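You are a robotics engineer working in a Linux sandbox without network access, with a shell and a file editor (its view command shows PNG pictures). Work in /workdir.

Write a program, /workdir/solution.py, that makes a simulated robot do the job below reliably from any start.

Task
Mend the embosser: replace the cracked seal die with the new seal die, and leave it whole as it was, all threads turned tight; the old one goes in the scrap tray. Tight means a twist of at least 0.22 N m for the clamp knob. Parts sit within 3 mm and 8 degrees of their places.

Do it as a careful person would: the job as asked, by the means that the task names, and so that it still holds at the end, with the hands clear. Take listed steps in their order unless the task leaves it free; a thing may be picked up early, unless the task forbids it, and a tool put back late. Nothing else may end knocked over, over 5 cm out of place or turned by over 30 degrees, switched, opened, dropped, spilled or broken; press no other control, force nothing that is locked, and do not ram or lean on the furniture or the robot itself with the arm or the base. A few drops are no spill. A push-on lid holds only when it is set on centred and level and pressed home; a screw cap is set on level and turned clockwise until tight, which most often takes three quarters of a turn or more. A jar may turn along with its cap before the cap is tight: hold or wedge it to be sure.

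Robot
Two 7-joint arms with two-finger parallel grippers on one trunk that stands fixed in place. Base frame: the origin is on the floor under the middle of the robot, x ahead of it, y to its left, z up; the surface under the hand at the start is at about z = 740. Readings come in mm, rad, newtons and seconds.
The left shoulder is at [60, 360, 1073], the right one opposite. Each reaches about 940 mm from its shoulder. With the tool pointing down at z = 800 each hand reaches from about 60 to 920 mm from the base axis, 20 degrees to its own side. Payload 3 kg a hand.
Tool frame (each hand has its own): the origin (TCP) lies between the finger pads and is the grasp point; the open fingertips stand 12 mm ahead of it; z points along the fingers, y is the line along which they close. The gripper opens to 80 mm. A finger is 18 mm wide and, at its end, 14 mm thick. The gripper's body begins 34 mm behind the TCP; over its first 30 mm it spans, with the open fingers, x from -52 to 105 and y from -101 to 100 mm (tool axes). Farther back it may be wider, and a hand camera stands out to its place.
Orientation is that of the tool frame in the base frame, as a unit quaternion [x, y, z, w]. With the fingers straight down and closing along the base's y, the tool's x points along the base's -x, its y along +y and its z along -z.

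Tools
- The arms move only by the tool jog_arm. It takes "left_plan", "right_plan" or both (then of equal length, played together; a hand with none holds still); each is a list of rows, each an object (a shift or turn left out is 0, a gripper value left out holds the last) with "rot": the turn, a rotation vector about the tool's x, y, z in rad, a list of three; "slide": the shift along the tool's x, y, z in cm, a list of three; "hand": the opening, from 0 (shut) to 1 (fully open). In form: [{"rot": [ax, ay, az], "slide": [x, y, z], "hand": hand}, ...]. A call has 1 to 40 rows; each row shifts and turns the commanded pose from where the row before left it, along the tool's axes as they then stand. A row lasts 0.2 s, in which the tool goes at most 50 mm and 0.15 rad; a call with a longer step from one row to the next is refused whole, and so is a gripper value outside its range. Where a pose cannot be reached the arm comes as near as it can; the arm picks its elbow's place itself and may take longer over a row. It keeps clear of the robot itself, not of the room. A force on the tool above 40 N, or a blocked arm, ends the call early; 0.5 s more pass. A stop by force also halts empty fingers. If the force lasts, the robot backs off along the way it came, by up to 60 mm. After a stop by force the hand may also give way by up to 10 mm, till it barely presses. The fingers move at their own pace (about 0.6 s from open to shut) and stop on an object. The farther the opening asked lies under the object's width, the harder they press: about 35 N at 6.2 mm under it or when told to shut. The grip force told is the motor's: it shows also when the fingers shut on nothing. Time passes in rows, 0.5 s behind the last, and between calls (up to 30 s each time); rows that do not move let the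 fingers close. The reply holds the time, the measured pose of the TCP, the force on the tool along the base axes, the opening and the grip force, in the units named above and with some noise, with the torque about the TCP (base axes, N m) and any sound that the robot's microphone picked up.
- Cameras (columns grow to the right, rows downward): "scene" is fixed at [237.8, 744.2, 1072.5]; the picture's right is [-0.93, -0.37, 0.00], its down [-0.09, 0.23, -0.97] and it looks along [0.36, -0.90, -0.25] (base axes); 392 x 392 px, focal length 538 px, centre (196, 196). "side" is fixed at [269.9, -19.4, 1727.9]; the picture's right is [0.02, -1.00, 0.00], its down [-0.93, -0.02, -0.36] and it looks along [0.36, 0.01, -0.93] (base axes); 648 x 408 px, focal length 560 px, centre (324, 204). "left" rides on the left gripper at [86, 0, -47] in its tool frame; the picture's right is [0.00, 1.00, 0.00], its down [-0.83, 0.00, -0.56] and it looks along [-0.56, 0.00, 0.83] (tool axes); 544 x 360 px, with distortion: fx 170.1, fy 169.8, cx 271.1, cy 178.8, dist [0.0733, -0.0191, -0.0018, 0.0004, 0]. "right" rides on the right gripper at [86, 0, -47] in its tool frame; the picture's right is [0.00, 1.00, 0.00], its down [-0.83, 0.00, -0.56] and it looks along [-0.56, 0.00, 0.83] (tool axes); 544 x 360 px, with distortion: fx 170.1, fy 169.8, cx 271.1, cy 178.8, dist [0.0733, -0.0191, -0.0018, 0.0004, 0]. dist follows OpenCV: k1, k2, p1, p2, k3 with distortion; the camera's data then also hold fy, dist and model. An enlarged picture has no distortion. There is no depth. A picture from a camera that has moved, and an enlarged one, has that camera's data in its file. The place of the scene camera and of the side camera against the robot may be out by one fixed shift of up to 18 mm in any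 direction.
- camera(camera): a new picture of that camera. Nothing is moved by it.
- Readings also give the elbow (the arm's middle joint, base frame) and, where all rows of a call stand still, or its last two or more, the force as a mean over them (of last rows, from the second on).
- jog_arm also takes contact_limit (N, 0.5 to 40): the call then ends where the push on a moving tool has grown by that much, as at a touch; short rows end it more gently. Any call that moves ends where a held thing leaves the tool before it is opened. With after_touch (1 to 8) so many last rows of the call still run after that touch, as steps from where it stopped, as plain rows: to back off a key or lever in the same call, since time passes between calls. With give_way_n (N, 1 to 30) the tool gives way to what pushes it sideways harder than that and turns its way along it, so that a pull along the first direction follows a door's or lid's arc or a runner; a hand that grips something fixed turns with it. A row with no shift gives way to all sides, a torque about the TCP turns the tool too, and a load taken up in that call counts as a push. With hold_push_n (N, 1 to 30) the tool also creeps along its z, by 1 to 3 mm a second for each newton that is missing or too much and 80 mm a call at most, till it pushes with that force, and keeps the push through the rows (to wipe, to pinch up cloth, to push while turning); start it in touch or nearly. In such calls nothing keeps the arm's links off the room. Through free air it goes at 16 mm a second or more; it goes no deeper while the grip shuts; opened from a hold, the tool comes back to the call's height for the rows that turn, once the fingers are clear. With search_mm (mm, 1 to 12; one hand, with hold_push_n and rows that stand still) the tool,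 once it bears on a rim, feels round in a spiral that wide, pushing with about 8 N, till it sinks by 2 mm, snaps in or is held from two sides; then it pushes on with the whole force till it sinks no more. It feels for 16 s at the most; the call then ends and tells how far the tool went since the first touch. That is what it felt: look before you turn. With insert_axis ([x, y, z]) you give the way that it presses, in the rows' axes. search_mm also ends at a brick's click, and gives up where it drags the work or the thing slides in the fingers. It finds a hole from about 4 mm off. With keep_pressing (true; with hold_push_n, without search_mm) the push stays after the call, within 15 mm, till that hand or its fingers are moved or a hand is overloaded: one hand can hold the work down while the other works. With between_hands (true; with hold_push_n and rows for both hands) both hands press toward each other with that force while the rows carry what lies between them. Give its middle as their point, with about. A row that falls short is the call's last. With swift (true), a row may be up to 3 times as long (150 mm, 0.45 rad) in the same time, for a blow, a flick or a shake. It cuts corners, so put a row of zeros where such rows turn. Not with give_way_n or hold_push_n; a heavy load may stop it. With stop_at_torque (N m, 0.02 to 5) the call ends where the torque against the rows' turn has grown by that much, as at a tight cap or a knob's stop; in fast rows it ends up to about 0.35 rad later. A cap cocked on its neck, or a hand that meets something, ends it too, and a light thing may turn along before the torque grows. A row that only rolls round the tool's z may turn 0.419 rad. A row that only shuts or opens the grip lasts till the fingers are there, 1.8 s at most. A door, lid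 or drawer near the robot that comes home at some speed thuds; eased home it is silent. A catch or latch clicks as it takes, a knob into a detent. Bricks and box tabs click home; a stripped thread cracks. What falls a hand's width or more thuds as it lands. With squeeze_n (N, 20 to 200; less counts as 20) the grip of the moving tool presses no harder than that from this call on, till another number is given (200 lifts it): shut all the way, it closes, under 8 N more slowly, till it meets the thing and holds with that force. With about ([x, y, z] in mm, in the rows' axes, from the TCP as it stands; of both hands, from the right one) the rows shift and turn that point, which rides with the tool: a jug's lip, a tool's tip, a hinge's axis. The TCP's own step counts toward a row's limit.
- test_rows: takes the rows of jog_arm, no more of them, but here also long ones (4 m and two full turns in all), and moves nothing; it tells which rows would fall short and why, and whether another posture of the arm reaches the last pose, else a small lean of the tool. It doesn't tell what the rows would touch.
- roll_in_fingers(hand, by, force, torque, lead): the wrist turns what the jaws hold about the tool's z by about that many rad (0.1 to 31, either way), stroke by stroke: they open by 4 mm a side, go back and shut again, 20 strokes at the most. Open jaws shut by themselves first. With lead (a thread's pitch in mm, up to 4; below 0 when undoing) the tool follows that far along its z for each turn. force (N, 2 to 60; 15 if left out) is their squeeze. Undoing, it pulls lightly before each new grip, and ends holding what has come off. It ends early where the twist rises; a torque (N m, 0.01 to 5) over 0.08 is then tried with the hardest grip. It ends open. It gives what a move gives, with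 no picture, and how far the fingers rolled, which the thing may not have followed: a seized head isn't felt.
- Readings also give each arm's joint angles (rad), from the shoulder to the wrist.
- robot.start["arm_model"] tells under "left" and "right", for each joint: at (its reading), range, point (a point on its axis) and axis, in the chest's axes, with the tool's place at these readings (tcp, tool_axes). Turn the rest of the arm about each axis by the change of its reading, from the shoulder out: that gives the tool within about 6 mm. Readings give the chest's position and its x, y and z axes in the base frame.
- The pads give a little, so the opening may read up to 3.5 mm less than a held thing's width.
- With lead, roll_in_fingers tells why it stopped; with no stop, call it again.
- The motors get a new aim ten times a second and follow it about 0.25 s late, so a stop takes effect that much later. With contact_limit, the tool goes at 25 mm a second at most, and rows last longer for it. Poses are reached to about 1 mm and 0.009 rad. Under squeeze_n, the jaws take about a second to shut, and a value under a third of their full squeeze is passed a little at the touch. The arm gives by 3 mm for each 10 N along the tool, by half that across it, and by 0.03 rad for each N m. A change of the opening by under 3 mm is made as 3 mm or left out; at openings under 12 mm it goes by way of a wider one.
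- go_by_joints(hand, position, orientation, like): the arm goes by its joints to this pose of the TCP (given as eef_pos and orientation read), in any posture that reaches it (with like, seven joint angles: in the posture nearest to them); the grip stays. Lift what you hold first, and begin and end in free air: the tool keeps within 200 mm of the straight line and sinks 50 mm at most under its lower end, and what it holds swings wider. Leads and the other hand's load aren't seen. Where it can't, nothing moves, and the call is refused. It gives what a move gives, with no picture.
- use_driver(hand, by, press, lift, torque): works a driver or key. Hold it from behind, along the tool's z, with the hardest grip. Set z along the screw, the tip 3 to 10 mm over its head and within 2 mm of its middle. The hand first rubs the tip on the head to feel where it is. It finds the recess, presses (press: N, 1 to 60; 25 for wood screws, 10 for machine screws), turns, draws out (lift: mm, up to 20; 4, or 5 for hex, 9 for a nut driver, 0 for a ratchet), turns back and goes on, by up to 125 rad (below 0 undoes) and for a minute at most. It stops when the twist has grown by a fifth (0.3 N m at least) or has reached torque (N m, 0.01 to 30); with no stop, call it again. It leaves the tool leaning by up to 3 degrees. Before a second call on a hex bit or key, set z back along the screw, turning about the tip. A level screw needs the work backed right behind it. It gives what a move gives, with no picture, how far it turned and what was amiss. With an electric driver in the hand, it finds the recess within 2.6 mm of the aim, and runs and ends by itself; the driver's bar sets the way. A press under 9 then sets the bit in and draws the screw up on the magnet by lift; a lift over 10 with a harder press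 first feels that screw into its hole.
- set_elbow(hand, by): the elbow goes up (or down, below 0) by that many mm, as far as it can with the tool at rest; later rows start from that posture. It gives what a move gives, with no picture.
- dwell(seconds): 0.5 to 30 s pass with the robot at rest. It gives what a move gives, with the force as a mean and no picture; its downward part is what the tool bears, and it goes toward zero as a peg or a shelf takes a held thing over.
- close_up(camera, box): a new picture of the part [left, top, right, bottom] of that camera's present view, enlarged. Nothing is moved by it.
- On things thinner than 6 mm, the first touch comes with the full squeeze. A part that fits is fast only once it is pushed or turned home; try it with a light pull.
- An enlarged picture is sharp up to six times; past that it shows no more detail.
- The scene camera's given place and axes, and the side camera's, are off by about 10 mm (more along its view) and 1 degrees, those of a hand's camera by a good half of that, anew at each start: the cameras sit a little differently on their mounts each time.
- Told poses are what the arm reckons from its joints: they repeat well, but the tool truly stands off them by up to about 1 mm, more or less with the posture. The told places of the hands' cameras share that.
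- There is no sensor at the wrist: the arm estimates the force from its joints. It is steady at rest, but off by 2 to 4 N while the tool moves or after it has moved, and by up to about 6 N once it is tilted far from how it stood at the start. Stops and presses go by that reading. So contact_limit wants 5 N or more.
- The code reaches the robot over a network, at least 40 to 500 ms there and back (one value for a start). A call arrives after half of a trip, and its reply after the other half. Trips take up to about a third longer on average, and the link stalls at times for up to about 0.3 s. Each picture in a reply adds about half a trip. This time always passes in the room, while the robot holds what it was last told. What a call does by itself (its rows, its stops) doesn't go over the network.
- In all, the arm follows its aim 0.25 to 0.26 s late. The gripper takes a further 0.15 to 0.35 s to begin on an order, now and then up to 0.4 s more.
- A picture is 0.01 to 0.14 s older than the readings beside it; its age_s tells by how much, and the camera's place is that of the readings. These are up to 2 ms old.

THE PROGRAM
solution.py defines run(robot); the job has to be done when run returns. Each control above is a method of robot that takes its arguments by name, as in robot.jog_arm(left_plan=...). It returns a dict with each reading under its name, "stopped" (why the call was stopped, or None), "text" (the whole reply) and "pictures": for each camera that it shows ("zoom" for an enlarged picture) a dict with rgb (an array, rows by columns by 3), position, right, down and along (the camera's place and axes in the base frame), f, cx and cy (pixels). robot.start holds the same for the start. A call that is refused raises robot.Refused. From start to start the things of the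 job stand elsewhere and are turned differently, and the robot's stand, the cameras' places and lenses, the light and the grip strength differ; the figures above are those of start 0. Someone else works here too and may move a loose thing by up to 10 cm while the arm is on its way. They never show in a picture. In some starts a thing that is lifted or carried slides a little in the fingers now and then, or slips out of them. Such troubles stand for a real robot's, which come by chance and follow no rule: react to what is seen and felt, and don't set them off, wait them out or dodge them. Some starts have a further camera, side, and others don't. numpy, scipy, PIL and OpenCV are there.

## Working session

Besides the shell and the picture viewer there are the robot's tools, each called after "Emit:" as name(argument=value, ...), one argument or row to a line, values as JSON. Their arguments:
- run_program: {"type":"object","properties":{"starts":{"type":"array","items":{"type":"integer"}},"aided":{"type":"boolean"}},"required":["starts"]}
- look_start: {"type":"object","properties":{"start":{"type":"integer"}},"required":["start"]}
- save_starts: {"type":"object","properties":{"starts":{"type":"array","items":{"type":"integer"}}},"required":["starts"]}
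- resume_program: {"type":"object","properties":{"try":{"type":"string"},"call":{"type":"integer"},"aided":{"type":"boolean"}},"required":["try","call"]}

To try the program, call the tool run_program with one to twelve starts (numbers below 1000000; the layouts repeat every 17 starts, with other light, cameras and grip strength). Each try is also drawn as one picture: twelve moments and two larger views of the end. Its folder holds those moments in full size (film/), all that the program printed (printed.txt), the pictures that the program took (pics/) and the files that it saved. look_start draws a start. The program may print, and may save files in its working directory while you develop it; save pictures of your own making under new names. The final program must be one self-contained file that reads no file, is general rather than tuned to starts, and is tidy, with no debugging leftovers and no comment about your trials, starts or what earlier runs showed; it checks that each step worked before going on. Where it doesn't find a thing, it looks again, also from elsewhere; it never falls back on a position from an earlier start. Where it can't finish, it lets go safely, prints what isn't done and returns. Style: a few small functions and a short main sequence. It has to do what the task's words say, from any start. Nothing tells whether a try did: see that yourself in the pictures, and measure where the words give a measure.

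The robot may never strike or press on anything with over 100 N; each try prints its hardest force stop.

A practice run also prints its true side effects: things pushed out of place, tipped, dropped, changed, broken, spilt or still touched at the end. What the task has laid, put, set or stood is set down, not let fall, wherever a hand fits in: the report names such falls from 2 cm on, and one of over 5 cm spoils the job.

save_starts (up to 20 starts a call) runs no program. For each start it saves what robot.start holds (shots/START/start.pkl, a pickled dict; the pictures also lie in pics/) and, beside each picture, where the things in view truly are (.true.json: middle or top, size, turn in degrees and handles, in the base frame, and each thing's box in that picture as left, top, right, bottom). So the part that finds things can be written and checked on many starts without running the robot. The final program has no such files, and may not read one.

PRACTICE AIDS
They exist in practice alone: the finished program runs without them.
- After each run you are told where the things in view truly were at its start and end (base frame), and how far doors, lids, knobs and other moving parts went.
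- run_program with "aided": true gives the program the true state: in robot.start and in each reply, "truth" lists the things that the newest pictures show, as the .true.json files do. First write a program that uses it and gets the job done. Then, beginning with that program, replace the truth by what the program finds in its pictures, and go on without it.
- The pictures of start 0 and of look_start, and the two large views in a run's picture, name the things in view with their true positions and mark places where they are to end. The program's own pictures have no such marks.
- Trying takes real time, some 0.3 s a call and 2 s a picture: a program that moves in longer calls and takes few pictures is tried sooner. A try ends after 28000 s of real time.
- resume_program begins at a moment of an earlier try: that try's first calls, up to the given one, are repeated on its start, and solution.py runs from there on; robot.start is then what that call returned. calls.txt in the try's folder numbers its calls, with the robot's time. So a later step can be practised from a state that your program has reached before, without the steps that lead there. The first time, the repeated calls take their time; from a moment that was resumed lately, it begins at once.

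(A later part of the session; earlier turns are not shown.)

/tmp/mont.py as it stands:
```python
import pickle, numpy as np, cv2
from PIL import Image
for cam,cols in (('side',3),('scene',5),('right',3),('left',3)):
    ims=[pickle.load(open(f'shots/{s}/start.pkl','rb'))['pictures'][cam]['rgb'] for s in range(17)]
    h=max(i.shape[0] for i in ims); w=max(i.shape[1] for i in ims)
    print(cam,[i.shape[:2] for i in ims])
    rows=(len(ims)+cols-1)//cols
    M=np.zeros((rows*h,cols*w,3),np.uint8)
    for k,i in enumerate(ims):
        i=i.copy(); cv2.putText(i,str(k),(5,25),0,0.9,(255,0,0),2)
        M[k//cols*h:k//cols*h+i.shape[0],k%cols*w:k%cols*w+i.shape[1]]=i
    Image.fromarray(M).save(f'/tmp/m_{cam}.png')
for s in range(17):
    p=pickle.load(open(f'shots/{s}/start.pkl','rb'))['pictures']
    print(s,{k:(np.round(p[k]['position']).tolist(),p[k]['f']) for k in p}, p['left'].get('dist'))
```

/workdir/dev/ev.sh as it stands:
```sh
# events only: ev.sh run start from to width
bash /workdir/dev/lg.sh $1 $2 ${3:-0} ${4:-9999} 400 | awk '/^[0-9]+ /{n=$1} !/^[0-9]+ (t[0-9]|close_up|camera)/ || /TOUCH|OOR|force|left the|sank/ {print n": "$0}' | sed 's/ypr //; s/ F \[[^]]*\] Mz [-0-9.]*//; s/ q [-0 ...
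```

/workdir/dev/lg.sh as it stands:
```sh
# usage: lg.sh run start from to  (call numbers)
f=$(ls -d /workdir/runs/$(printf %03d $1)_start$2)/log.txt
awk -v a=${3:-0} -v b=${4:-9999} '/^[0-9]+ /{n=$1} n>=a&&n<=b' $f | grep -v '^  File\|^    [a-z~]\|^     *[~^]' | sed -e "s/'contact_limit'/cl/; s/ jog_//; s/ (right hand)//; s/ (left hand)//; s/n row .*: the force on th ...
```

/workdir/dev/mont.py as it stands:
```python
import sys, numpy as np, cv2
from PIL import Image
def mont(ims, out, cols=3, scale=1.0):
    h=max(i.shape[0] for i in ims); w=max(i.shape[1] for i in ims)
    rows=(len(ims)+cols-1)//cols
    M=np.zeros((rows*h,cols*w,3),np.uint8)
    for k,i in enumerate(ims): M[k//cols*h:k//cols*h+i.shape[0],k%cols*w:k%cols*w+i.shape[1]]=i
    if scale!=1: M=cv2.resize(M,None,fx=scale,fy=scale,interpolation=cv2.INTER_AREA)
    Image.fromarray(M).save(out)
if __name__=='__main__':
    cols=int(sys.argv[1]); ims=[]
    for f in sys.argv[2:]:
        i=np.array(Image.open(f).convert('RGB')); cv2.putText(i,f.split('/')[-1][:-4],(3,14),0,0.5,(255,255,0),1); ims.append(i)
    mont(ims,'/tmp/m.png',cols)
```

View /workdir/runs/025_start3/film.png

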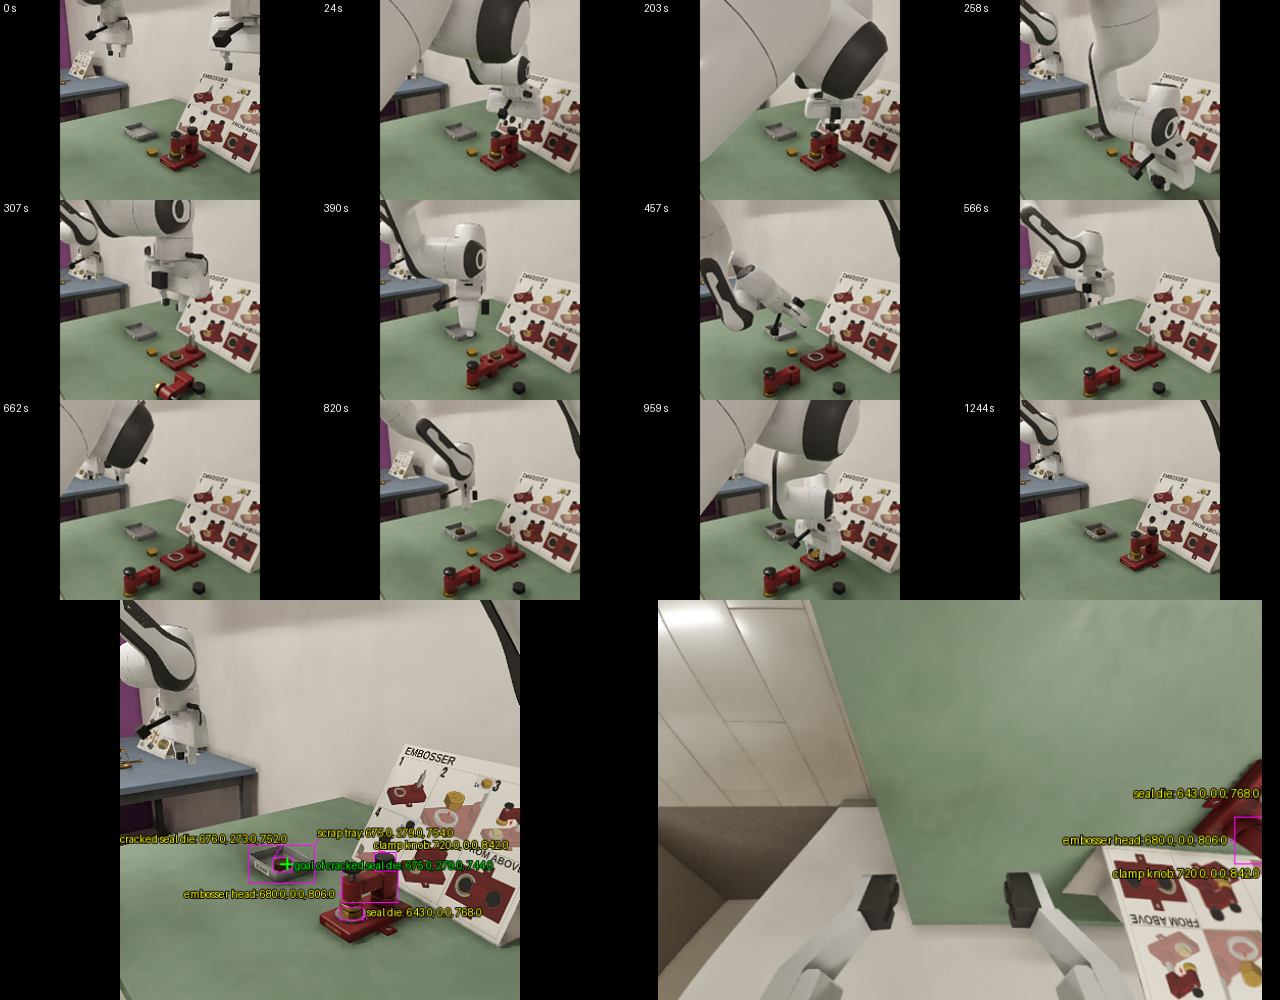

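```bash
cd /workdir && bash dev/ev.sh 25 5 0 9999 200 | grep -v 'FIT\|tray at\|route\|roll' | awk '/TEST DROP head/{p=1} p' | cut -c1-175 | head -110; bash dev/lg.sh 25 3 150 162 170 | grep '^[0-9]* t'
```

```text
77: !!!!! TEST DROP head [528. -87. 863.] lean 25
78: >>> Trying again: test drop of the head
81:  spot head 21 [0.85] head at [ 526.8 -153.9 759.7] [-45. -0. 90.] MID [ 500. -169.8 759.8] lean 90 TRUE [507.0 -171.0 760.0] yaw 51.0 tilt 93 (n81) 4.2s
83:  spot head 21 [0.83] head at [ 527.3 -152.9 759.7] [-45. -0. 90.] MID [ 500.4 -168.8 759.8] lean 90 TRUE [507.0 -171.0 760.0] yaw 51.0 tilt 93 (n83) 2.7s
89:  examine True [0.81 0.81 0.8 0.28 0.28 0.23 0.22 0.21 'of 21'] head at [ 528.1 -154.1 761.1] [-50.9 0.8 93.5] MID [ 498.9 -168.4 760.6] lean 94 TRUE [507.0 -171.0 760.0] y
92:  measure True [0.9] head at [ 528. -154.4 761.1] [-51. 0.8 93.5] MID [ 498.7 -168.7 760.6] lean 94 TRUE [507.0 -171.0 760.0] yaw 51.0 tilt 93 (n92) 0.1s
100: 100 t340 l 4 [484.3 -139.4 816.4] yaw -141 op 0.0 23.0 stopped in row 4: the held thing left the tool 
100: >>> Trying again: the head slipped out of the fingers
104:  spot head 21 [0.86] head at [ 504.3 -174.4 759.7] [-60. 0. 90.] MID [ 471.3 -185.3 759.8] lean 90 TRUE [481.0 -186.0 760.0] yaw 42.0 tilt 93 (n104) 1.5s
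106:  spot head 21 [0.73] head at [ 496.4 -170.3 759.7] [-60. 0. 90.] MID [ 463.4 -181.1 759.8] lean 90 TRUE [481.0 -186.0 760.0] yaw 42.0 tilt 93 (n106) 2.1s
112:  examine True [0.73 0.73 0.73 0.44 0.27 0.23 0.21 0.2 'of 21'] head at [ 503.8 -172. 760.9] [-59.6 0.7 93.2] MID [ 471.2 -183.2 760.5] lean 93 TRUE [481.0 -186.0 760.0] y
115:  measure True [0.87] head at [ 503.7 -172.2 760.9] [-59.6 0.7 93.2] MID [ 471.1 -183.5 760.5] lean 93 TRUE [481.0 -186.0 760.0] yaw 42.0 tilt 93 (n115) 0.1s
130:  spot head 21 [0.86] head at [ 547.6 -157.8 740. ] [-60. 0. 0.] ERR [1.6 1.2 0. ] 2.0 1.9s
136:  examine True [0.9 0.9 0.89 0.45 0.43 0.43 0.23 0.22 'of 21'] head at [ 547.3 -157.5 739.9] [-61.8 0.1 0. ] ERR [ 1.3 1.5 -0.1] 0.2 2.9s
139:  measure True [0.89] head at [ 547.1 -157.5 739.9] [-61.8 0.1 0. ] ERR [ 1.1 1.5 -0.1] 0.2 0.1s
147:  load [0.87 0.86 0.86] EXPECT head at [ 530.4 -189.9 759.8] [90.3 0.2 -0.2] ERR [1.4 1.1 0.8] 0.3 
152:  measure True [0.91] head at [ 530. -188.6 740. ] [90.4 -0. 0. ] ERR [ 1. 1.4 -0. ] 0.4 0.1s
165: !!!!! TEST DROP old die [655. 70. 856.] lean 2
166: >>> Trying again: test drop of the old die
170:  spot old die 21 [0.89] old die at [547.5 30. 740. ] [-150. 0. 0.] MID [547.3 30. 747.6] lean 0 TRUE [544.0 27.0 748.0] yaw -54.0 tilt 180 (n170) 0.6s
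172:  spot old die 21 [0.93] old die at [547.3 28.9 740. ] [-150. 0. 0.] MID [547.1 28.9 747.6] lean 0 TRUE [544.0 27.0 748.0] yaw -54.0 tilt 180 (n172) 0.6s
178:  examine True [0.99 0.99 0.69 0.69 0.56 0.53 0.53 0.49 'of 21'] old die at [546.8 29.5 740. ] [-144. -0.4 -0.9] MID [546.9 29.5 747.6] lean 1 TRUE [544.0 27.0 748.0] yaw 
185:  measure True [0.97] old die at [546.8 28.8 740. ] [-145.4 -0.4 -0.9] MID [546.9 28.9 747.6] lean 1 TRUE [544.0 27.0 748.0] yaw -54.0 tilt 180 (n185) 0.1s
194:  load [1.0 1.0 1.0 1.0 1.0 1.0 1.0 1.0 0.99] EXPECT old die at [676.6 230.8 788.7] [-1.203e+02 2.000e-01 -1.000e-01] MID [676.6 230.3 796.3] lean 0 TRUE [674.0 227.0 796.
199:  measure True [0.97] old die at [675.4 231.2 744. ] [-119.4 0. -0. ] MID [675.3 230.7 751.6] lean 0 TRUE [674.0 228.0 752.0] yaw -29.0 tilt 180 (n199) 0.1s
200:  in_tray True
202:  spot new die 7 [0.97] new die at [667.9 88.8 740. ] [30. 0. 0.] ERR [1.2 0.6 0. ] 10.0 0.1s
203:  measure True [0.97 0.68 0.44 0.38 0.45 0.62 0.55 0.97] new die at [667. 89.6 740. ] [19.5 0. -0. ] ERR [0.4 1.5 0. ] -0.5 0.2s
207:  measure True [0.99] new die at [667.1 89.5 740. ] [19.5 -0. 0. ] ERR [0.4 1.3 0. ] -0.5 0.1s
215: !!!!! TEST DROP new die [658. 26. 863.] lean 14
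216: >>> Trying again: test drop of the new die
220:  spot new die 28 [0.96] new die at [660.9 92.7 755.2] [150. 0. 180.] MID [660.7 92.7 747.6] lean 180 TRUE [658.0 93.0 748.0] yaw -127.0 tilt 180 (n220) 0.8s
222:  spot new die 28 [0.98] new die at [661.6 93. 740. ] [150. 0. 0.] MID [661.1 93.1 747.6] lean 0 TRUE [658.0 93.0 748.0] yaw -127.0 tilt 180 (n222) 0.7s
228:  engraving -0.055
228:  engraving 0.000
228:  examine True [0.99 0.99 0.99 0.98 0.97 0.97 0.93 0.7 'of 28'] new die at [660.3 92.8 755. ] [ 143.1 -0.5 -180. ] MID [660.2 92.8 747.4] lean 179 TRUE [658.0 93.0 748.0] 
232:  measure True [1.0] new die at [660.4 92.5 755. ] [ 143.5 -0.5 -180. ] MID [660.3 92.5 747.4] lean 179 TRUE [658.0 93.0 748.0] yaw -127.0 tilt 180 (n232) 0.1s
240:  load [0.58 0.57 0.61 0.54 0.53 0.53 0.91 0.92 0.91] EXPECT new die at [475.3 195.1 778.7] [136. -75.1 178.9] MID [470.1 200.3 779. ] lean 105 TRUE [470.0 200.0 779.0] ya
242: 242 t561 l 3 {cl: 6} [476.5 194.7 766.2] yaw -47 op 41.2 31.7 iTOUCH 
246:  spot new die 28 [0.88] new die at [475.4 188.6 755.8] [-60. -90. 0.] MID [471.6 195.2 758.2] lean 90 TRUE [470.0 195.0 758.0] yaw -135.0 tilt 90 (n246) 0.6s
252:  engraving 0.000
252:  engraving -0.034
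252:  examine True [0.96 0.96 0.96 0.77 0.77 0.77 0.76 0.75 'of 28'] new die at [475.5 190.4 755.7] [-173.7 -89.2 128.4] MID [470.2 195.8 758. ] lean 91 TRUE [470.0 195.0 758.
258:  measure True [1.0] new die at [476.3 189.6 755.7] [-173.7 -89.2 128.4] MID [470.9 195. 758. ] lean 91 TRUE [470.0 195.0 758.0] yaw -135.0 tilt 90 (n258) 0.1s
266:  load [0.67 0.68 0.62 0.65 0.67 0.61 0.67 0.68 0.62] EXPECT new die at [475.5 205.2 775. ] [132.5 -89.8 -87.4] MID [470.2 199.8 777.4] lean 90 TRUE [470.0 199.0 778.0] ya
272:  spot new die 28 [0.9] new die at [466.5 193.1 755.8] [-120. -90. 0.] MID [470.3 199.7 758.2] lean 90 TRUE [469.0 200.0 758.0] yaw -43.0 tilt 90 (n272) 0.5s
278:  engraving -0.058
278:  engraving 0.000
278:  examine True [0.99 0.99 0.75 0.75 0.74 0.73 0.55 0.54 'of 28'] new die at [475.7 205.5 755.1] [ 56.3 -89.3 -9.3] MID [470.5 199.9 757.6] lean 89 TRUE [469.0 200.0 758.0]
282:  measure True [0.75] new die at [476. 206.4 755.1] [ 57.7 -89.3 -9.3] MID [470.9 200.7 757.6] lean 89 TRUE [469.0 200.0 758.0] yaw -43.0 tilt 90 (n282) 0.1s
290:  load [1.0 1.0 1.0 1.0 1.0 1.0 1.0 1.0 1.0] EXPECT new die at [527.7 171.3 764.4] [135.1 -15.2 0.2] MID [529.1 169.9 772.4] lean 15 TRUE [527.0 173.0 774.0] yaw 45.0 tilt
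296:  spot new die 28 [0.77] new die at [545. 154. 755.8] [-60. -90. 0.] MID [541.2 160.6 758.2] lean 90 TRUE [529.0 170.0 748.0] yaw 46.0 tilt 0 (n296) 0.5s
302:  engraving 0.424
302:  engraving 0.000
302:  examine True [0.94 0.94 0.93 0.64 0.62 0.6 0.59 0.59 'of 28'] new die at [532.1 168.2 739.9] [135. 0.3 -0.4] ERR [ 1.3 -0. -0.1] -1.0 2.7s
306:  measure True [0.99] new die at [531.9 167.9 739.9] [135.8 0.3 -0.4] ERR [ 1.1 -0.4 -0.1] -0.2 0.1s
314:  load [1.0 1.0 0.99 1.0 1.0 1.0 0.99 1.0 1.0] EXPECT new die at [640.8 -50.4 786.3] [-0.1 0. -0.1] ERR [ 0.3 -0.4 0.3] -0.1 
316: 316 t689 r 5 {cl: 5} [640.5 -50.2 784.4] yaw 30 op 40.9 32.4 TOUCH 
317: 317 t696 r 5 {'hold_push_n': 8 'search_mm': 3} [640.8 -50.4 779.1] yaw 31 op 40.9 31.8 d in row 5: it sank and bears again or is held from two sides ['the right tool went
318: 318 t697 r 1 {cl: 5} [640.8 -50.4 779.1] yaw 31 op 40.9 32.3 TOUCH 
321:  seated True [0.85 0.8] new die at [641.8 -50.2 760. ] [ 2.3 -0.7 0.6] ERR [ 1.3 -0.1 0. ] 0.4 off [1.16 0.04]
325:  spot head 7 [0.89] head at [ 529.9 -187.7 740. ] [90. 0. 0.] ERR [0.9 2.3 0. ] 0.0 0.7s
326:  measure True [0.93 0.93 0.93] head at [ 530.3 -188.4 740. ] [90.7 -0. 0. ] ERR [1.3 1.6 0. ] 0.7 0.1s
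329:  measure True [0.9] head at [ 530.2 -189. 740. ] [90.5 -0. 0. ] ERR [ 1.2 1. -0. ] 0.5 0.1s
335: 335 t724 l 12 [573.8 -145.5 872.8] yaw -115 op 0.0 23.8 stopped in row 4: the held thing left the tool ['heard: click']
335: >>> Trying again: the head slipped out of the fingers
339:  spot head 21 [0.75] head at [ 575.1 -153.7 759.7] [30. 0. 90.] MID [ 585.9 -186.7 759.8] lean 90 TRUE [592.0 -168.0 760.0] yaw 131.0 tilt 93 (n339) 6.1s
341:  spot head 0 [0.68] 6.5s
344:  spot head 21 [0.89] head at [ 580.9 -145.4 759.7] [30. 0. 90.] MID [ 591.8 -178.4 759.8] lean 90 TRUE [592.0 -168.0 760.0] yaw 131.0 tilt 93 (n344) 7.9s
346:  spot head 21 [0.92] head at [ 579.7 -145.3 759.7] [30. 0. 90.] MID [ 590.5 -178.3 759.8] lean 90 TRUE [592.0 -168.0 760.0] yaw 131.0 tilt 93 (n346) 4.1s
352:  examine True [0.74 0.74 0.73 0.34 0.27 0.23 0.23 0.21 'of 21'] head at [ 580.6 -144.4 760.8] [29.5 0.4 93.5] MID [ 591.5 -177.3 759.9] lean 93 TRUE [592.0 -168.0 760.0] 
357:  measure True [0.76] head at [ 580. -145.7 760.8] [29.7 0.4 93.5] MID [ 590.9 -178.5 759.9] lean 93 TRUE [592.0 -168.0 760.0] yaw 131.0 tilt 93 (n357) 0.1s
365:  load [0.77 0.77 0.77] EXPECT head at [ 590.9 -299.2 778.9] [-0.3 0.1 89.9] MID [ 589.8 -339.3 779.1] lean 90 TRUE [590.0 -323.0 779.0] yaw -122.0 tilt 89 (n365) 
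371:  spot head 21 [0.9] head at [ 591.9 -301.3 759.7] [ 0. 0. 90.] MID [ 590.7 -341.7 759.8] lean 90 TRUE [591.0 -326.0 760.0] yaw 102.0 tilt 93 (n371) 4.6s
377:  examine True [0.82 0.82 0.82 0.82 0.82 0.26 0.23 0.19 'of 21'] head at [ 591.7 -300.8 760.8] [-0.2 0.5 92.8] MID [ 590.6 -340.6 760.5] lean 93 TRUE [591.0 -326.0 760.0] 
380:  measure True [0.71] head at [ 592. -300.9 760.8] [-0.5 0.5 92.8] MID [ 590.8 -340.5 760.5] lean 93 TRUE [591.0 -326.0 760.0] yaw 102.0 tilt 93 (n380) 0.1s
395:  spot head 21 [0.85] head at [ 600.8 -261.7 740. ] [0. 0. 0.] ERR [ 1.8 -0.7 0. ] -3.0 5.8s
401:  examine True [0.91 0.91 0.91 0.45 0.44 0.42 0.41 0.29 'of 21'] head at [ 600. -260.9 740.2] [ 3.2 -0.1 -0. ] ERR [1. 0.1 0.2] 0.2 3.0s
404:  measure True [0.91] head at [ 600.3 -260.8 740.2] [ 3.2 -0.1 -0. ] ERR [1.3 0.2 0.2] 0.2 0.1s
410: 410 t883 r 10 [669.7 -95.9 893.3] yaw -179 op 0.0 24.7 stopped in row 8: the held thing left the tool ['heard: click thud']
410: >>> Trying again: the head slipped out of the fingers
414:  spot head 21 [0.87] head at [ 612.3 -184.8 759.7] [-15. 0. 90.] MID [ 602.7 -211.5 759.8] lean 90 TRUE [606.0 -209.0 760.0] yaw 80.0 tilt 93 (n414) 10.8s
416:  spot head 21 [0.7] head at [ 595.1 -248.9 759.9] [-15. 0. -90.] MID [ 600.1 -211.3 759.8] lean 90 TRUE [606.0 -209.0 760.0] yaw 80.0 tilt 93 (n416) 6.0s
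422:  examine True [0.84 0.84 0.84 0.26 0.25 0.23 0.22 0.22 'of 21'] head at [ 616. -185.6 761.3] [-22.4 0.5 93.2] MID [ 602. -207.9 760.7] lean 93 TRUE [606.0 -209.0 760.0] y
425:  measure True [0.72] head at [ 615.8 -185.8 761.3] [-22.5 0.5 93.2] MID [ 601.8 -208.1 760.7] lean 93 TRUE [606.0 -209.0 760.0] yaw 80.0 tilt 93 (n425) 0.1s
440:  spot head 21 [0.86] head at [ 639.4 -151.3 740. ] [-30. 0. 0.] ERR [ 1.4 -0.3 0. ] -4.0 4.7s
446:  examine True [0.9 0.9 0.49 0.48 0.47 0.46 0.44 0.24 'of 21'] head at [ 638.9 -150.9 740. ] [-26.3 -0.2 0. ] ERR [0.9 0.1 0. ] -0.3 2.3s
449:  measure True [0.93] head at [ 638.8 -151. 740. ] [-26.4 -0.2 0. ] ERR [ 0.8 -0. 0. ] -0.4 0.1s
456:  load [0.74 0.76 0.73] EXPECT head at [681.4 -49.5 863.1] [-0. -0.1 -0.1] ERR [ 1.4 -0.5 0.1] -0.0 
458: 458 t980 r 25 {cl: 5} [686.4 -50.9 821.9] yaw -180 op 28.1 31.6 row 25: the force on the tool changed by as much as was asked 
461:  seated True [0.88 0.86] head at [681.1 -50.2 779.2] [-0.2 -0.9 0.2] ERR [ 1.1 -0.2 -0.8] -0.2 off [0.89 0.02]
465:  spot knob 5 [0.84] knob at [511. 72.5 740. ] [-72. 0. 0.] ERR [ 2. -0.5 0. ] -3.5 0.0s
466:  measure True [0.9 0.9 0.9] knob at [509.8 72.8 740. ] [-68. 0. -0.] ERR [ 0.8 -0.2 0. ] 0.5 0.1s
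470:  measure True [1.0] knob at [508.9 72.7 740. ] [-67.9 -0. 0. ] ERR [-0.1 -0.3 0. ] 0.6 0.1s
478:  load [0.99 1.0 1.0] EXPECT knob at [720.5 -49.8 864.4] [ 1.354e+02 -5.000e-01 1.000e-01] ERR [ 0.5 -0.8 -0.6] -0.1 
480: 480 t1012 r 6 {cl: 5} [721.6 -50.6 861.8] yaw -180 op 34.6 31.9 TOUCH 
481: 481 t1015 r 5 {'hold_push_n': 5 'search_mm': 3} [721.1 -50.3 856.2] yaw -180 op 34.6 31.4 d in row 5: it sank and bears again or is held from two sides ['the right tool w
482: 482 t1016 r 1 {cl: 5} [721.1 -50.3 856.2] yaw -180 op 34.6 31.6 TOUCH 
489:  seated True [0.74 0.75 0.75 0.77 0.72 0.76] knob at [720.5 -51.9 831.6] [31.8 -0.2 0. ] ERR [ 0.5 -1.9 1.6] -2.7 off [2.27 0.16]
489: >>> The embosser is mended.
150 t461 l 7 [650.9 85.9 874.8] yaw -9 F [-0.1 -0.1 -1.2] Mz -0.21 op 55.3 0.2 q 0.2 0.6 0.2 0.4 
151 t462 l 1 [651.2 86.4 875.0] yaw -9 F [-0.7 -0.5 -1.1] Mz -0.17 op 55.3 0.1 q 0.2 0.6 0.2 0.4 
152 t463 l 2 [650.9 86.3 899.9] yaw -9 F [-1.7 0.0 -0.7] Mz -0.15 op 55.3 0.0 q 0.2 0.5 0.3 0.4 
153 t464 l 1 [685.0 79.7 916.9] yaw -9 F [-2.4 0.2 -1.1] Mz -0.1 op 55.3 0.0 q 0.2 0.6 0.2 0.4 
155 t466 l 3 [713.3 3.6 935.3] yaw -8 F [-2.4 -1.0 -0.8] Mz -0.2 op 55.3 0.1 q 0.3 0.8 0.2 0.4 
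157 t469 l 7 [658.9 -6.6 927.6] yaw 42 F [-1.2 1.3 -1.2] Mz -0.18 op 55.3 0.0 q 0.5 0.6 0.1 1.3 
159 t473 l 16 [677.8 50.2 926.9] yaw -81 F [-2.7 -0.9 -1.7] Mz -0.13 op 55.3 0.0 q 0.1 0.6 0.5 -0.8 
161 t477 l 15 [716.5 7.2 928.5] yaw 163 F [-1.5 -0.2 -1.5] Mz -0.09 op 55.3 0.2 q 0.0 0.9 0.7 -2.7 
```

```bash
cd /workdir && bash dev/lg.sh 25 5 90 101 200; echo; bash dev/lg.sh 25 5 327 336 200; echo;  bash dev/lg.sh 25 5 402 411 200; echo; bash dev/lg.sh 25 5 447 458 200; echo; bash dev/lg.sh 25 3 290 297 200
```

```text
90 t323 l 1 [469.4 -182.4 859.8] yaw 23 F [1.3 0.9 0.8] Mz 0.11 op 46.9 0.0 q 0.8 0.7 0.1 1.4 
91 t328 l 21 [447.1 -168.1 821.7] yaw -141 F [1.9 -1.3 0.7] Mz -0.05 op 46.9 0.1 q 0.4 0.8 0.6 -1.1 
92 close_up left < measure g
 measure True [0.9] head at [ 528. -154.4 761.1] ypr [-51. 0.8 93.5] MID [ 498.7 -168.7 760.6] lean 94 TRUE [507.0 -171.0 760.0] yaw 51.0 tilt 93 (n92) 0.1s
93 t329 l 3 [447.2 -168.4 783.7] yaw -141 F [0.2 -0.9 1.6] Mz -0.03 op 46.9 0.0 q 0.4 0.9 0.6 -1.1 
94 t331 l 8 {cl: 7} [446.7 -168.4 761.4] yaw -141 F [1.2 -1.1 1.6] Mz 0.2 op 46.9 0.0 q 0.4 0.9 0.6 -1.1 
95 t333 l 1 [447.3 -168.3 761.7] yaw -141 F [0.2 0.2 1.3] Mz 0.07 op 35.0 32.1 q 0.4 0.9 0.6 -1.1 
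96 t335 l 5 [451.1 -165.2 776.1] yaw -141 F [0.5 0.1 -3.8] Mz 0.1 op 35.0 32.3 q 0.4 0.9 0.6 -1.1 
97 t336 l 4 [456.0 -161.3 791.7] yaw -141 F [-0.1 -1.6 -1.8] Mz 0.05 op 35.0 31.8 q 0.4 0.8 0.6 -1.1 
98 t338 l 4 [464.3 -154.6 801.9] yaw -141 F [1.9 -0.9 -2.1] Mz -0.08 op 35.0 32.0 q 0.4 0.8 0.6 -1.2 
99 t339 l 4 [473.6 -148.1 811.7] yaw -141 F [0.8 -1.1 -3.4] Mz 0.07 op 35.0 32.1 q 0.3 0.8 0.6 -1.2 
100 t340 l 4 [484.3 -139.4 816.4] yaw -141 F [2.0 -0.1 -0.4] Mz 0.02 op 0.0 23.0 q 0.3 0.8 0.6 -1.2 stopped in row 4: the held thing left the tool 
>>> Trying again: the head slipped out of the fingers
101 t342 l 1 [484.2 -139.5 816.5] yaw -141 F [2.0 -0.1 -0.4] Mz 0.03 op 38.9 0.0 q 0.3 0.8 0.6 -1.2 

327 t712 l 1 [555.2 -189.2 921.0] yaw -0 F [0.4 0.1 -0.4] Mz -0.05 op 39.3 0.1 q 0.5 0.8 0.5 1.0 
328 t715 l 12 [530.4 -182.7 842.1] yaw -89 F [-1.7 0.5 1.8] Mz 0.16 op 39.3 0.0 q 0.3 0.9 0.7 -0.4 
329 close_up left < measure g
 measure True [0.9] head at [ 530.2 -189. 740. ] ypr [90.5 -0. 0. ] ERR [ 1.2 1. -0. ] 0.5 0.1s
330 t716 l 3 [530.1 -183.1 804.2] yaw -89 F [-0.2 -1.8 0.3] Mz 0.05 op 39.3 0.1 q 0.4 1.0 0.6 -0.4 
331 t719 l 8 {cl: 7} [530.0 -183.4 781.8] yaw -90 F [-0.1 0.0 0.6] Mz 0.08 op 39.3 0.1 q 0.4 1.0 0.6 -0.4 
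332 t720 l 1 [530.1 -183.4 781.8] yaw -90 F [-0.2 0.1 1.0] Mz 0.02 op 28.1 31.9 q 0.4 1.0 0.6 -0.4 
333 t721 l 4 [530.2 -182.1 801.6] yaw -90 F [1.9 -0.5 -5.7] Mz -0.03 op 28.1 31.5 q 0.4 1.0 0.7 -0.3 
 route head embosser -> embosser left grip w28 grasp yaw 180 lean 0 goal [680. -49. 780.] yaw 0 lean 0 0.0s
334 t722 l 3 [529.7 -182.3 859.8] yaw -90 F [1.0 0.9 -5.9] Mz 0.08 op 28.1 32.1 q 0.3 0.9 0.7 -0.4 
335 t724 l 12 [573.8 -145.5 872.8] yaw -115 F [-1.1 -0.2 -1.9] Mz 0.09 op 0.0 23.8 q 0.2 0.9 0.8 -0.9 stopped in row 4: the held thing left the tool ['heard: click']
>>> Trying again: the head slipped out of the fingers
336 t725 l 1 [573.9 -145.5 872.9] yaw -115 F [-1.0 0.0 -2.2] Mz 0.12 op 38.9 0.1 q 0.2 0.9 0.8 -0.9 

402 t867 r 1 [584.2 -231.1 919.1] yaw -63 F [1.3 0.3 -1.0] Mz -0.01 op 38.9 0.1 q 0.2 0.2 0.0 1.4 
403 t874 r 31 [606.4 -260.4 842.3] yaw -176 F [0.1 2.9 -1.6] Mz -0.29 op 38.9 0.0 q -0.4 0.5 0.6 -2.7 
404 close_up right < measure g
 measure True [0.91] head at [ 600.3 -260.8 740.2] ypr [ 3.2 -0.1 -0. ] ERR [1.3 0.2 0.2] 0.2 0.1s
405 t875 r 3 [606.4 -260.3 804.3] yaw -177 F [0.2 2.0 -3.4] Mz -0.23 op 38.9 0.1 q -0.4 0.6 0.5 -2.6 
406 t878 r 8 {cl: 7} [606.7 -260.5 781.4] yaw -177 F [0.4 1.8 0.0] Mz -0.16 op 38.9 0.0 q -0.3 0.6 0.5 -2.6 
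407 t879 r 1 [606.7 -260.5 781.3] yaw -177 F [-0.5 1.1 2.8] Mz -0.11 op 28.1 31.6 q -0.3 0.6 0.5 -2.6 
408 t880 r 4 [606.4 -259.9 801.0] yaw -177 F [0.5 1.8 -7.6] Mz -0.07 op 28.1 32.0 q -0.3 0.6 0.5 -2.7 
 route head embosser -> embosser right grip w28 grasp yaw -180 lean 0 goal [681. -50. 780.] yaw 0 lean 0 0.0s
409 t881 r 2 [605.8 -260.3 850.1] yaw -177 F [0.1 0.7 -6.9] Mz -0.06 op 28.1 32.4 q -0.4 0.4 0.6 -2.7 
410 t883 r 10 [669.7 -95.9 893.3] yaw -179 F [-0.1 0.5 -2.1] Mz 0.02 op 0.0 24.7 q -0.1 0.6 0.6 -2.5 stopped in row 8: the held thing left the tool ['heard: click thud']
>>> Trying again: the head slipped out of the fingers
411 t885 r 1 [669.5 -95.8 893.3] yaw -179 F [0.5 0.8 -2.0] Mz 0.05 op 38.9 0.1 q -0.1 0.6 0.6 -2.5 

447 t962 r 1 [673.8 -148.1 880.6] yaw -173 F [2.1 1.2 -1.1] Mz -0.16 op 38.9 0.1 q -0.2 0.6 0.6 -2.7 
448 t964 r 5 [643.9 -153.6 841.9] yaw 154 F [2.4 0.7 -1.5] Mz -0.11 op 38.9 0.1 q -0.1 0.6 0.5 -2.1 
449 close_up right < measure g
 measure True [0.93] head at [ 638.8 -151. 740. ] ypr [-26.4 -0.2 0. ] ERR [ 0.8 -0. 0. ] -0.4 0.1s
450 t965 r 3 [644.4 -153.6 804.4] yaw 154 F [2.0 0.6 0.3] Mz -0.19 op 38.9 0.1 q -0.1 0.7 0.4 -2.1 
451 t967 r 8 {cl: 7} [643.2 -152.8 781.6] yaw 153 F [2.1 1.1 0.1] Mz 0.02 op 38.9 0.0 q -0.0 0.7 0.4 -2.0 
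452 t969 r 1 [643.1 -153.1 781.9] yaw 154 F [1.4 0.0 1.5] Mz 0.15 op 28.1 32.0 q -0.0 0.7 0.4 -2.0 
453 t970 r 4 [643.4 -153.5 802.0] yaw 153 F [0.2 1.0 -7.1] Mz -0.13 op 28.1 31.8 q -0.1 0.7 0.4 -2.0 
 route head embosser -> embosser right grip w28 grasp yaw 180 lean 0 goal [681. -50. 780.] yaw 0 lean 0 0.0s
454 t971 r 3 [643.2 -153.7 869.8] yaw 153 F [2.2 1.2 -7.0] Mz 0.01 op 28.1 31.9 q -0.1 0.5 0.5 -2.1 
455 t973 r 5 [686.3 -49.3 905.0] yaw 180 F [0.4 1.5 -6.9] Mz -0.17 op 28.1 32.1 q 0.0 0.7 0.6 -2.4 
456 close_up right < inspect_load inspect_load
 load [0.74 0.76 0.73] EXPECT head at [681.4 -49.5 863.1] ypr [-0. -0.1 -0.1] ERR [ 1.4 -0.5 0.1] -0.0 
 FIT head at [680.7 -48.9 863.1] ypr [-0.4 -0.1 0. ] ERR [0.7 0.1 0.1] -0.4
457 t974 r 2 [686.2 -50.9 891.7] yaw -180 F [1.0 2.0 -4.8] Mz -0.07 op 28.1 31.7 q 0.0 0.7 0.6 -2.4 
458 t980 r 25 {cl: 5} [686.4 -50.9 821.9] yaw -180 F [1.2 1.7 -3.6] Mz -0.18 op 28.1 31.6 q 0.0 0.9 0.5 -2.4 row 25: the force on the tool changed by as much as was asked 

290 close_up right < measure g
 measure True [0.99] old die at [ 617.8 -413.2 740. ] ypr [-135.3 0. 0. ] ERR [ 0. -0. 0.] -0.3 0.1s
291 t683 r 1 [617.6 -412.0 780.8] yaw 45 F [1.9 3.9 -0.9] Mz -0.24 op 52.4 0.1 q -0.4 0.6 0.3 -0.6 
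292 t685 r 8 {cl: 7} [617.8 -413.4 758.8] yaw 45 F [1.6 3.5 -0.7] Mz -0.17 op 52.4 0.1 q -0.4 0.6 0.3 -0.6 
293 t687 r 1 [617.8 -413.4 758.8] yaw 45 F [2.1 3.6 -0.6] Mz -0.18 op 41.1 32.5 q -0.4 0.6 0.3 -0.6 
294 t689 r 4 [617.6 -414.2 778.7] yaw 45 F [2.0 3.1 -3.6] Mz -0.21 op 41.1 33.1 q -0.4 0.6 0.3 -0.6 
 route old die tray -> table right grip w41 grasp yaw -180 lean 0 goal [530. 200. 740.] yaw 45 lean 0 0.1s
295 t690 r 2 [617.5 -413.9 820.0] yaw 45 F [2.6 1.9 -2.8] Mz -0.14 op 41.1 32.5 q -0.5 0.5 0.4 -0.7 
296 t691 r 25 [598.6 -282.3 819.9] yaw 83 F [2.8 1.2 -0.1] Mz -0.29 op 31.3 0.0 q -0.4 0.5 0.5 -1.0 stopped in row 6: the held thing left the tool 
>>> Trying again: the old die slipped out of the fingers
297 t693 r 1 [598.6 -282.1 820.0] yaw 84 F [3.2 1.5 -0.7] Mz -0.29 op 52.2 0.0 q -0.4 0.5 0.5 -1.0 
```

```bash
cd /workdir && for f in runs/*/log.txt; do grep -H -B2 'left the tool' $f | grep -v 'route' | sed -e 's/runs\///; s/\/log.txt//; s/, / /g; s/ jog_//' | cut -c1-210; done
```

```text
021_start11-39 t247 r 1  [737.9 -100.4 900.0] yaw 180 F [0.8 -1.2 -5.2] Mz 0.01 op 28.1 41.0 q -0.0 0.8 0.5 -2.5  
021_start11:40 t249 r 10  [631.2 -101.5 899.9] yaw 180 F [0.7 0.4 0.7] Mz -0.13 op 0.0 31.0 q -0.1 0.5 0.6 -2.5 stopped in row 5 (right hand): the held thing left the tool ['heard: click']
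021_start15-111 t404 r 3  [536.3 -219.9 859.0] yaw 180 F [0.0 0.3 -3.6] Mz 0.1 op 28.1 34.2 q -0.7 0.4 1.0 -2.4  
021_start15:112 t406 r 9  [611.9 -90.4 894.6] yaw 180 F [-2.0 -1.7 1.0] Mz 0.18 op 0.0 26.7 q -0.4 0.6 0.9 -2.3 stopped in row 7 (right hand): the held thing left the tool ['heard: thud']
021_start16-109 t361 r 6 {'contact_limit': 7} [567.0 -219.1 782.4] yaw 180 F [-0.6 -1.5 0.8] Mz 0.11 op 39.0 0.0 q -0.6 0.7 0.8 -2.2  
021_start16-110 t362 r 1  [567.1 -219.3 782.0] yaw -180 F [-0.6 -1.3 0.1] Mz 0.15 op 28.0 44.1 q -0.6 0.7 0.8 -2.2  
021_start16:111 t363 r 4  [566.8 -219.3 802.0] yaw 180 F [-0.6 1.2 -1.3] Mz -0.06 op 0.0 34.0 q -0.6 0.7 0.8 -2.3 stopped in row 4 (right hand): the held thing left the tool 
022_start24-132 t436 r 6 {'contact_limit': 7} [621.3 79.0 758.4] yaw 157 F [1.6 0.6 2.3] Mz 0.04 op 47.0 0.1 q 0.3 1.0 0.5 -1.8  
022_start24-133 t438 r 1  [621.3 79.0 758.6] yaw 157 F [1.7 0.5 2.2] Mz 0.04 op 34.8 34.7 q 0.3 1.0 0.5 -1.8  
022_start24:134 t439 r 4  [621.9 79.0 779.4] yaw 157 F [-0.7 0.1 0.4] Mz -0.09 op 24.8 0.0 q 0.2 1.0 0.5 -1.8 stopped in row 4 (right hand): the held thing left the tool 
022_start26-39 t239 r 1  [737.2 -101.0 910.1] yaw 179 F [-0.8 0.5 -4.5] Mz 0.01 op 28.2 33.5 q -0.0 0.8 0.5 -2.5  
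022_start26-40 t242 r 10  [506.9 -101.5 909.2] yaw 179 F [-0.5 0.3 -3.9] Mz 0.1 op 28.2 33.8 q -0.2 0.2 0.7 -2.4  
022_start26:41 t244 r 5  [507.0 -100.1 827.8] yaw 180 F [-1.8 0.6 0.0] Mz 0.08 op 0.0 26.7 q -0.1 0.4 0.6 -2.3 stopped in row 4 (right hand): the held thing left the tool 
022_start27-110 t362 r 6 {'contact_limit': 7} [599.7 -128.5 758.3] yaw -45 F [-0.2 -2.1 -1.0] Mz 0.05 op 51.9 0.0 q 0.6 0.7 -0.2 1.0  
022_start27-111 t364 r 1  [599.7 -128.5 758.3] yaw -45 F [-0.4 -2.0 -1.2] Mz 0.06 op 41.2 35.0 q 0.6 0.7 -0.2 1.0  
022_start27:112 t365 r 4  [599.7 -127.9 779.5] yaw -45 F [0.0 -1.2 -0.1] Mz -0.06 op 31.4 0.1 q 0.6 0.6 -0.2 1.0 stopped in row 4 (right hand): the held thing left the tool 
024_start3-60 t279 r 4  [526.8 -262.8 777.7] yaw 142 F [1.2 4.0 -0.3] Mz -0.04 op 34.3 33.1 q -0.3 0.6 0.4 -2.6  
024_start3:61 t281 r 2  [526.7 -263.1 810.6] yaw 142 F [1.1 2.7 0.0] Mz -0.09 op 0.0 22.6 q -0.3 0.5 0.4 -2.6 stopped in row 2 (right hand): the held thing left the tool 
025_start3-258 t633 r 3  [672.5 19.6 868.8] yaw 34 F [0.3 2.1 -4.2] Mz -0.22 op 40.8 33.2 q 0.3 0.7 0.2 0.7  
025_start3:259 t637 r 17  [536.9 -372.0 869.3] yaw -31 F [2.1 1.3 0.1] Mz 0.04 op 30.9 0.0 q -0.4 0.5 0.3 0.4 stopped in row 17 (right hand): the held thing left the tool ['heard: thud']
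--
025_start3-295 t690 r 2  [617.5 -413.9 820.0] yaw 45 F [2.6 1.9 -2.8] Mz -0.14 op 41.1 32.5 q -0.5 0.5 0.4 -0.7  
025_start3:296 t691 r 25  [598.6 -282.3 819.9] yaw 83 F [2.8 1.2 -0.1] Mz -0.29 op 31.3 0.0 q -0.4 0.5 0.5 -1.0 stopped in row 6 (right hand): the held thing left the tool 
--
025_start3-393 t844 l 8 {'contact_limit': 7} [673.8 279.9 762.0] yaw -93 F [-3.2 0.3 -1.9] Mz -0.03 op 52.4 0.0 q 0.3 0.7 -0.2 -1.7  
025_start3-394 t846 l 1  [673.7 279.9 762.2] yaw -93 F [-3.8 0.4 -0.9] Mz -0.03 op 41.1 32.8 q 0.3 0.7 -0.2 -1.7  
025_start3:395 t847 l 4  [673.8 279.4 782.6] yaw -93 F [-1.7 0.7 -2.5] Mz -0.21 op 31.1 0.0 q 0.3 0.7 -0.2 -1.7 stopped in row 4 (left hand): the held thing left the tool 
025_start5-98 t338 l 4  [464.3 -154.6 801.9] yaw -141 F [1.9 -0.9 -2.1] Mz -0.08 op 35.0 32.0 q 0.4 0.8 0.6 -1.2  
025_start5-99 t339 l 4  [473.6 -148.1 811.7] yaw -141 F [0.8 -1.1 -3.4] Mz 0.07 op 35.0 32.1 q 0.3 0.8 0.6 -1.2  
025_start5:100 t340 l 4  [484.3 -139.4 816.4] yaw -141 F [2.0 -0.1 -0.4] Mz 0.02 op 0.0 23.0 q 0.3 0.8 0.6 -1.2 stopped in row 4 (left hand): the held thing left the tool 
--
025_start5-334 t722 l 3  [529.7 -182.3 859.8] yaw -90 F [1.0 0.9 -5.9] Mz 0.08 op 28.1 32.1 q 0.3 0.9 0.7 -0.4  
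025_start5:335 t724 l 12  [573.8 -145.5 872.8] yaw -115 F [-1.1 -0.2 -1.9] Mz 0.09 op 0.0 23.8 q 0.2 0.9 0.8 -0.9 stopped in row 4 (left hand): the held thing left the tool ['heard: click']
--
025_start5-409 t881 r 2  [605.8 -260.3 850.1] yaw -177 F [0.1 0.7 -6.9] Mz -0.06 op 28.1 32.4 q -0.4 0.4 0.6 -2.7  
025_start5:410 t883 r 10  [669.7 -95.9 893.3] yaw -179 F [-0.1 0.5 -2.1] Mz 0.02 op 0.0 24.7 q -0.1 0.6 0.6 -2.5 stopped in row 8 (right hand): the held thing left the tool ['heard: click thud']
```

```bash
cd /workdir && python3 dev/ld.py 25_3 156 158 160 162 230 234 && cat dev/t_exam.py dev/t_spot.py
```

```text
import sys; sys.path.insert(0,'/workdir/dev')
from t_spot import *
def desc(name,p): return '%s lean %3.0f'%(np.round(middle(apply(p,RIMS[name])),1),np.degrees(lean(p)))
for run in sys.argv[1:]:
    S,_=load(run); ns=sorted(S)
    for i,n in enumerate(ns):
        s=S[n]
        if 'dist' not in s or not s.get('fallen') or 'calibrate' in s['stack']: continue
        name=sorted(s['fallen'])[0]; c=cell_of(s); c.fallen={name}; t0=time.time()
        g=spot(c,view_of(s),name,middle(c.points(name))[:2],400); T=s['truth'].get(TN[name],{})
        line='%s:%d %s spot %.2f %s n%d %.0fs TRUE %s tilt %s n%s'%(run,n,name,last[0],desc(name,c.loose[name]) if g else '',len(g),time.time()-t0,T.get('centre'),T.get('tilt'),T.get('n'))
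        ex=[S[m] for m in ns[i+1:i+4] if 'examine' in S[m]['stack']]
        if g and len(ex)==3 and norm(middle(c.points(name))-middle(apply(ex[0]['loose'][name],RIMS[name])))<40:
            others=c.solids(without=name); it=iter(ex)
            def look(points,screen):
                v=view_of(next(it)); v.screen+=list(screen); return v
            c.look=look; c.tool=lambda:s['tool']; C.visit=lambda *a:None
            _f=C.fit; fits=[]
            C.fit=lambda *a:(fits.append(_f(*a)),fits[-1])[1]
            ok=examine(c,name,g); C.fit=_f
            by={}
            for sc,p in fits:
                k=int(round(np.degrees(lean(p))/30)*30); v=(round(float(sc),2),round(float(hovering(apply(p,RIMS[name]),others)),1)); by[k]=max(by.get(k,(0,0)),v)
            line+='\n      examine %s %s %s'%(ok,desc(name,c.loose[name]),by)
        print(line,flush=True)
        if n>280: break
import sys; sys.path.insert(0,'/workdir/dev')
from ld import *
import clean as C, re
_r=C.recognise; last=[0]
def rec(*a):
    r=_r(*a); last[0]=r[0][0] if r else 0; return r
C.recognise=rec
def cell_of(s):
    class R: start={}
    c=Cell(R()); c.hand=s['hand']; c.base=s['base']; c.fitted=set(s['fitted']); c.loose=dict(s['loose']); return c
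def view_of(s):
    fingers = [(np.array(list(product(*box.T))), BLACK) for box in gripper(s['opening'])[:4]]
    return View(s,s['mount'],placed(fingers,s['tool']))
if __name__=='__main__':
  res={}
  for f in sorted(glob.glob('/workdir/runs/02[1-3]_*/shots.pkl')):
    m=re.search(r'/0(\d+)_start(\d+)',f); S,d=load(m[1]+'_'+m[2])
    for n,s in S.items():
        if 'dist' not in s or s['base'] is None or (s['run']=='21_11' and n>60) or n<13: continue
        v=view_of(s)
        for name in s['loose']:
            t=s['truth'].get(TN[name])
            if t is None or t['n']!=n or t.get('tilt',0)>5 or name not in ('knob','old die','head','new die'): continue
            P=true(s,name); px=v.pixels(apply(P,RIMS[name]))
            if (px<5).any() or (px>[539,230]).any() or norm(P[:2,3]-s['loose'][name][:2,3])>30: continue
            c=cell_of(s); g=spot(c,v,name,P[:2,3],200)
            e=norm(g[0][:2,3]-P[:2,3]) if g else -1
            res.setdefault(name,[]).append((round(last[0],2),round(e),s['run'],n))
  for k,v in res.items():
    print(k,len(v),'low',sorted(v)[:8],'\n   far',sorted(v,key=lambda x:-x[1])[:6])
```

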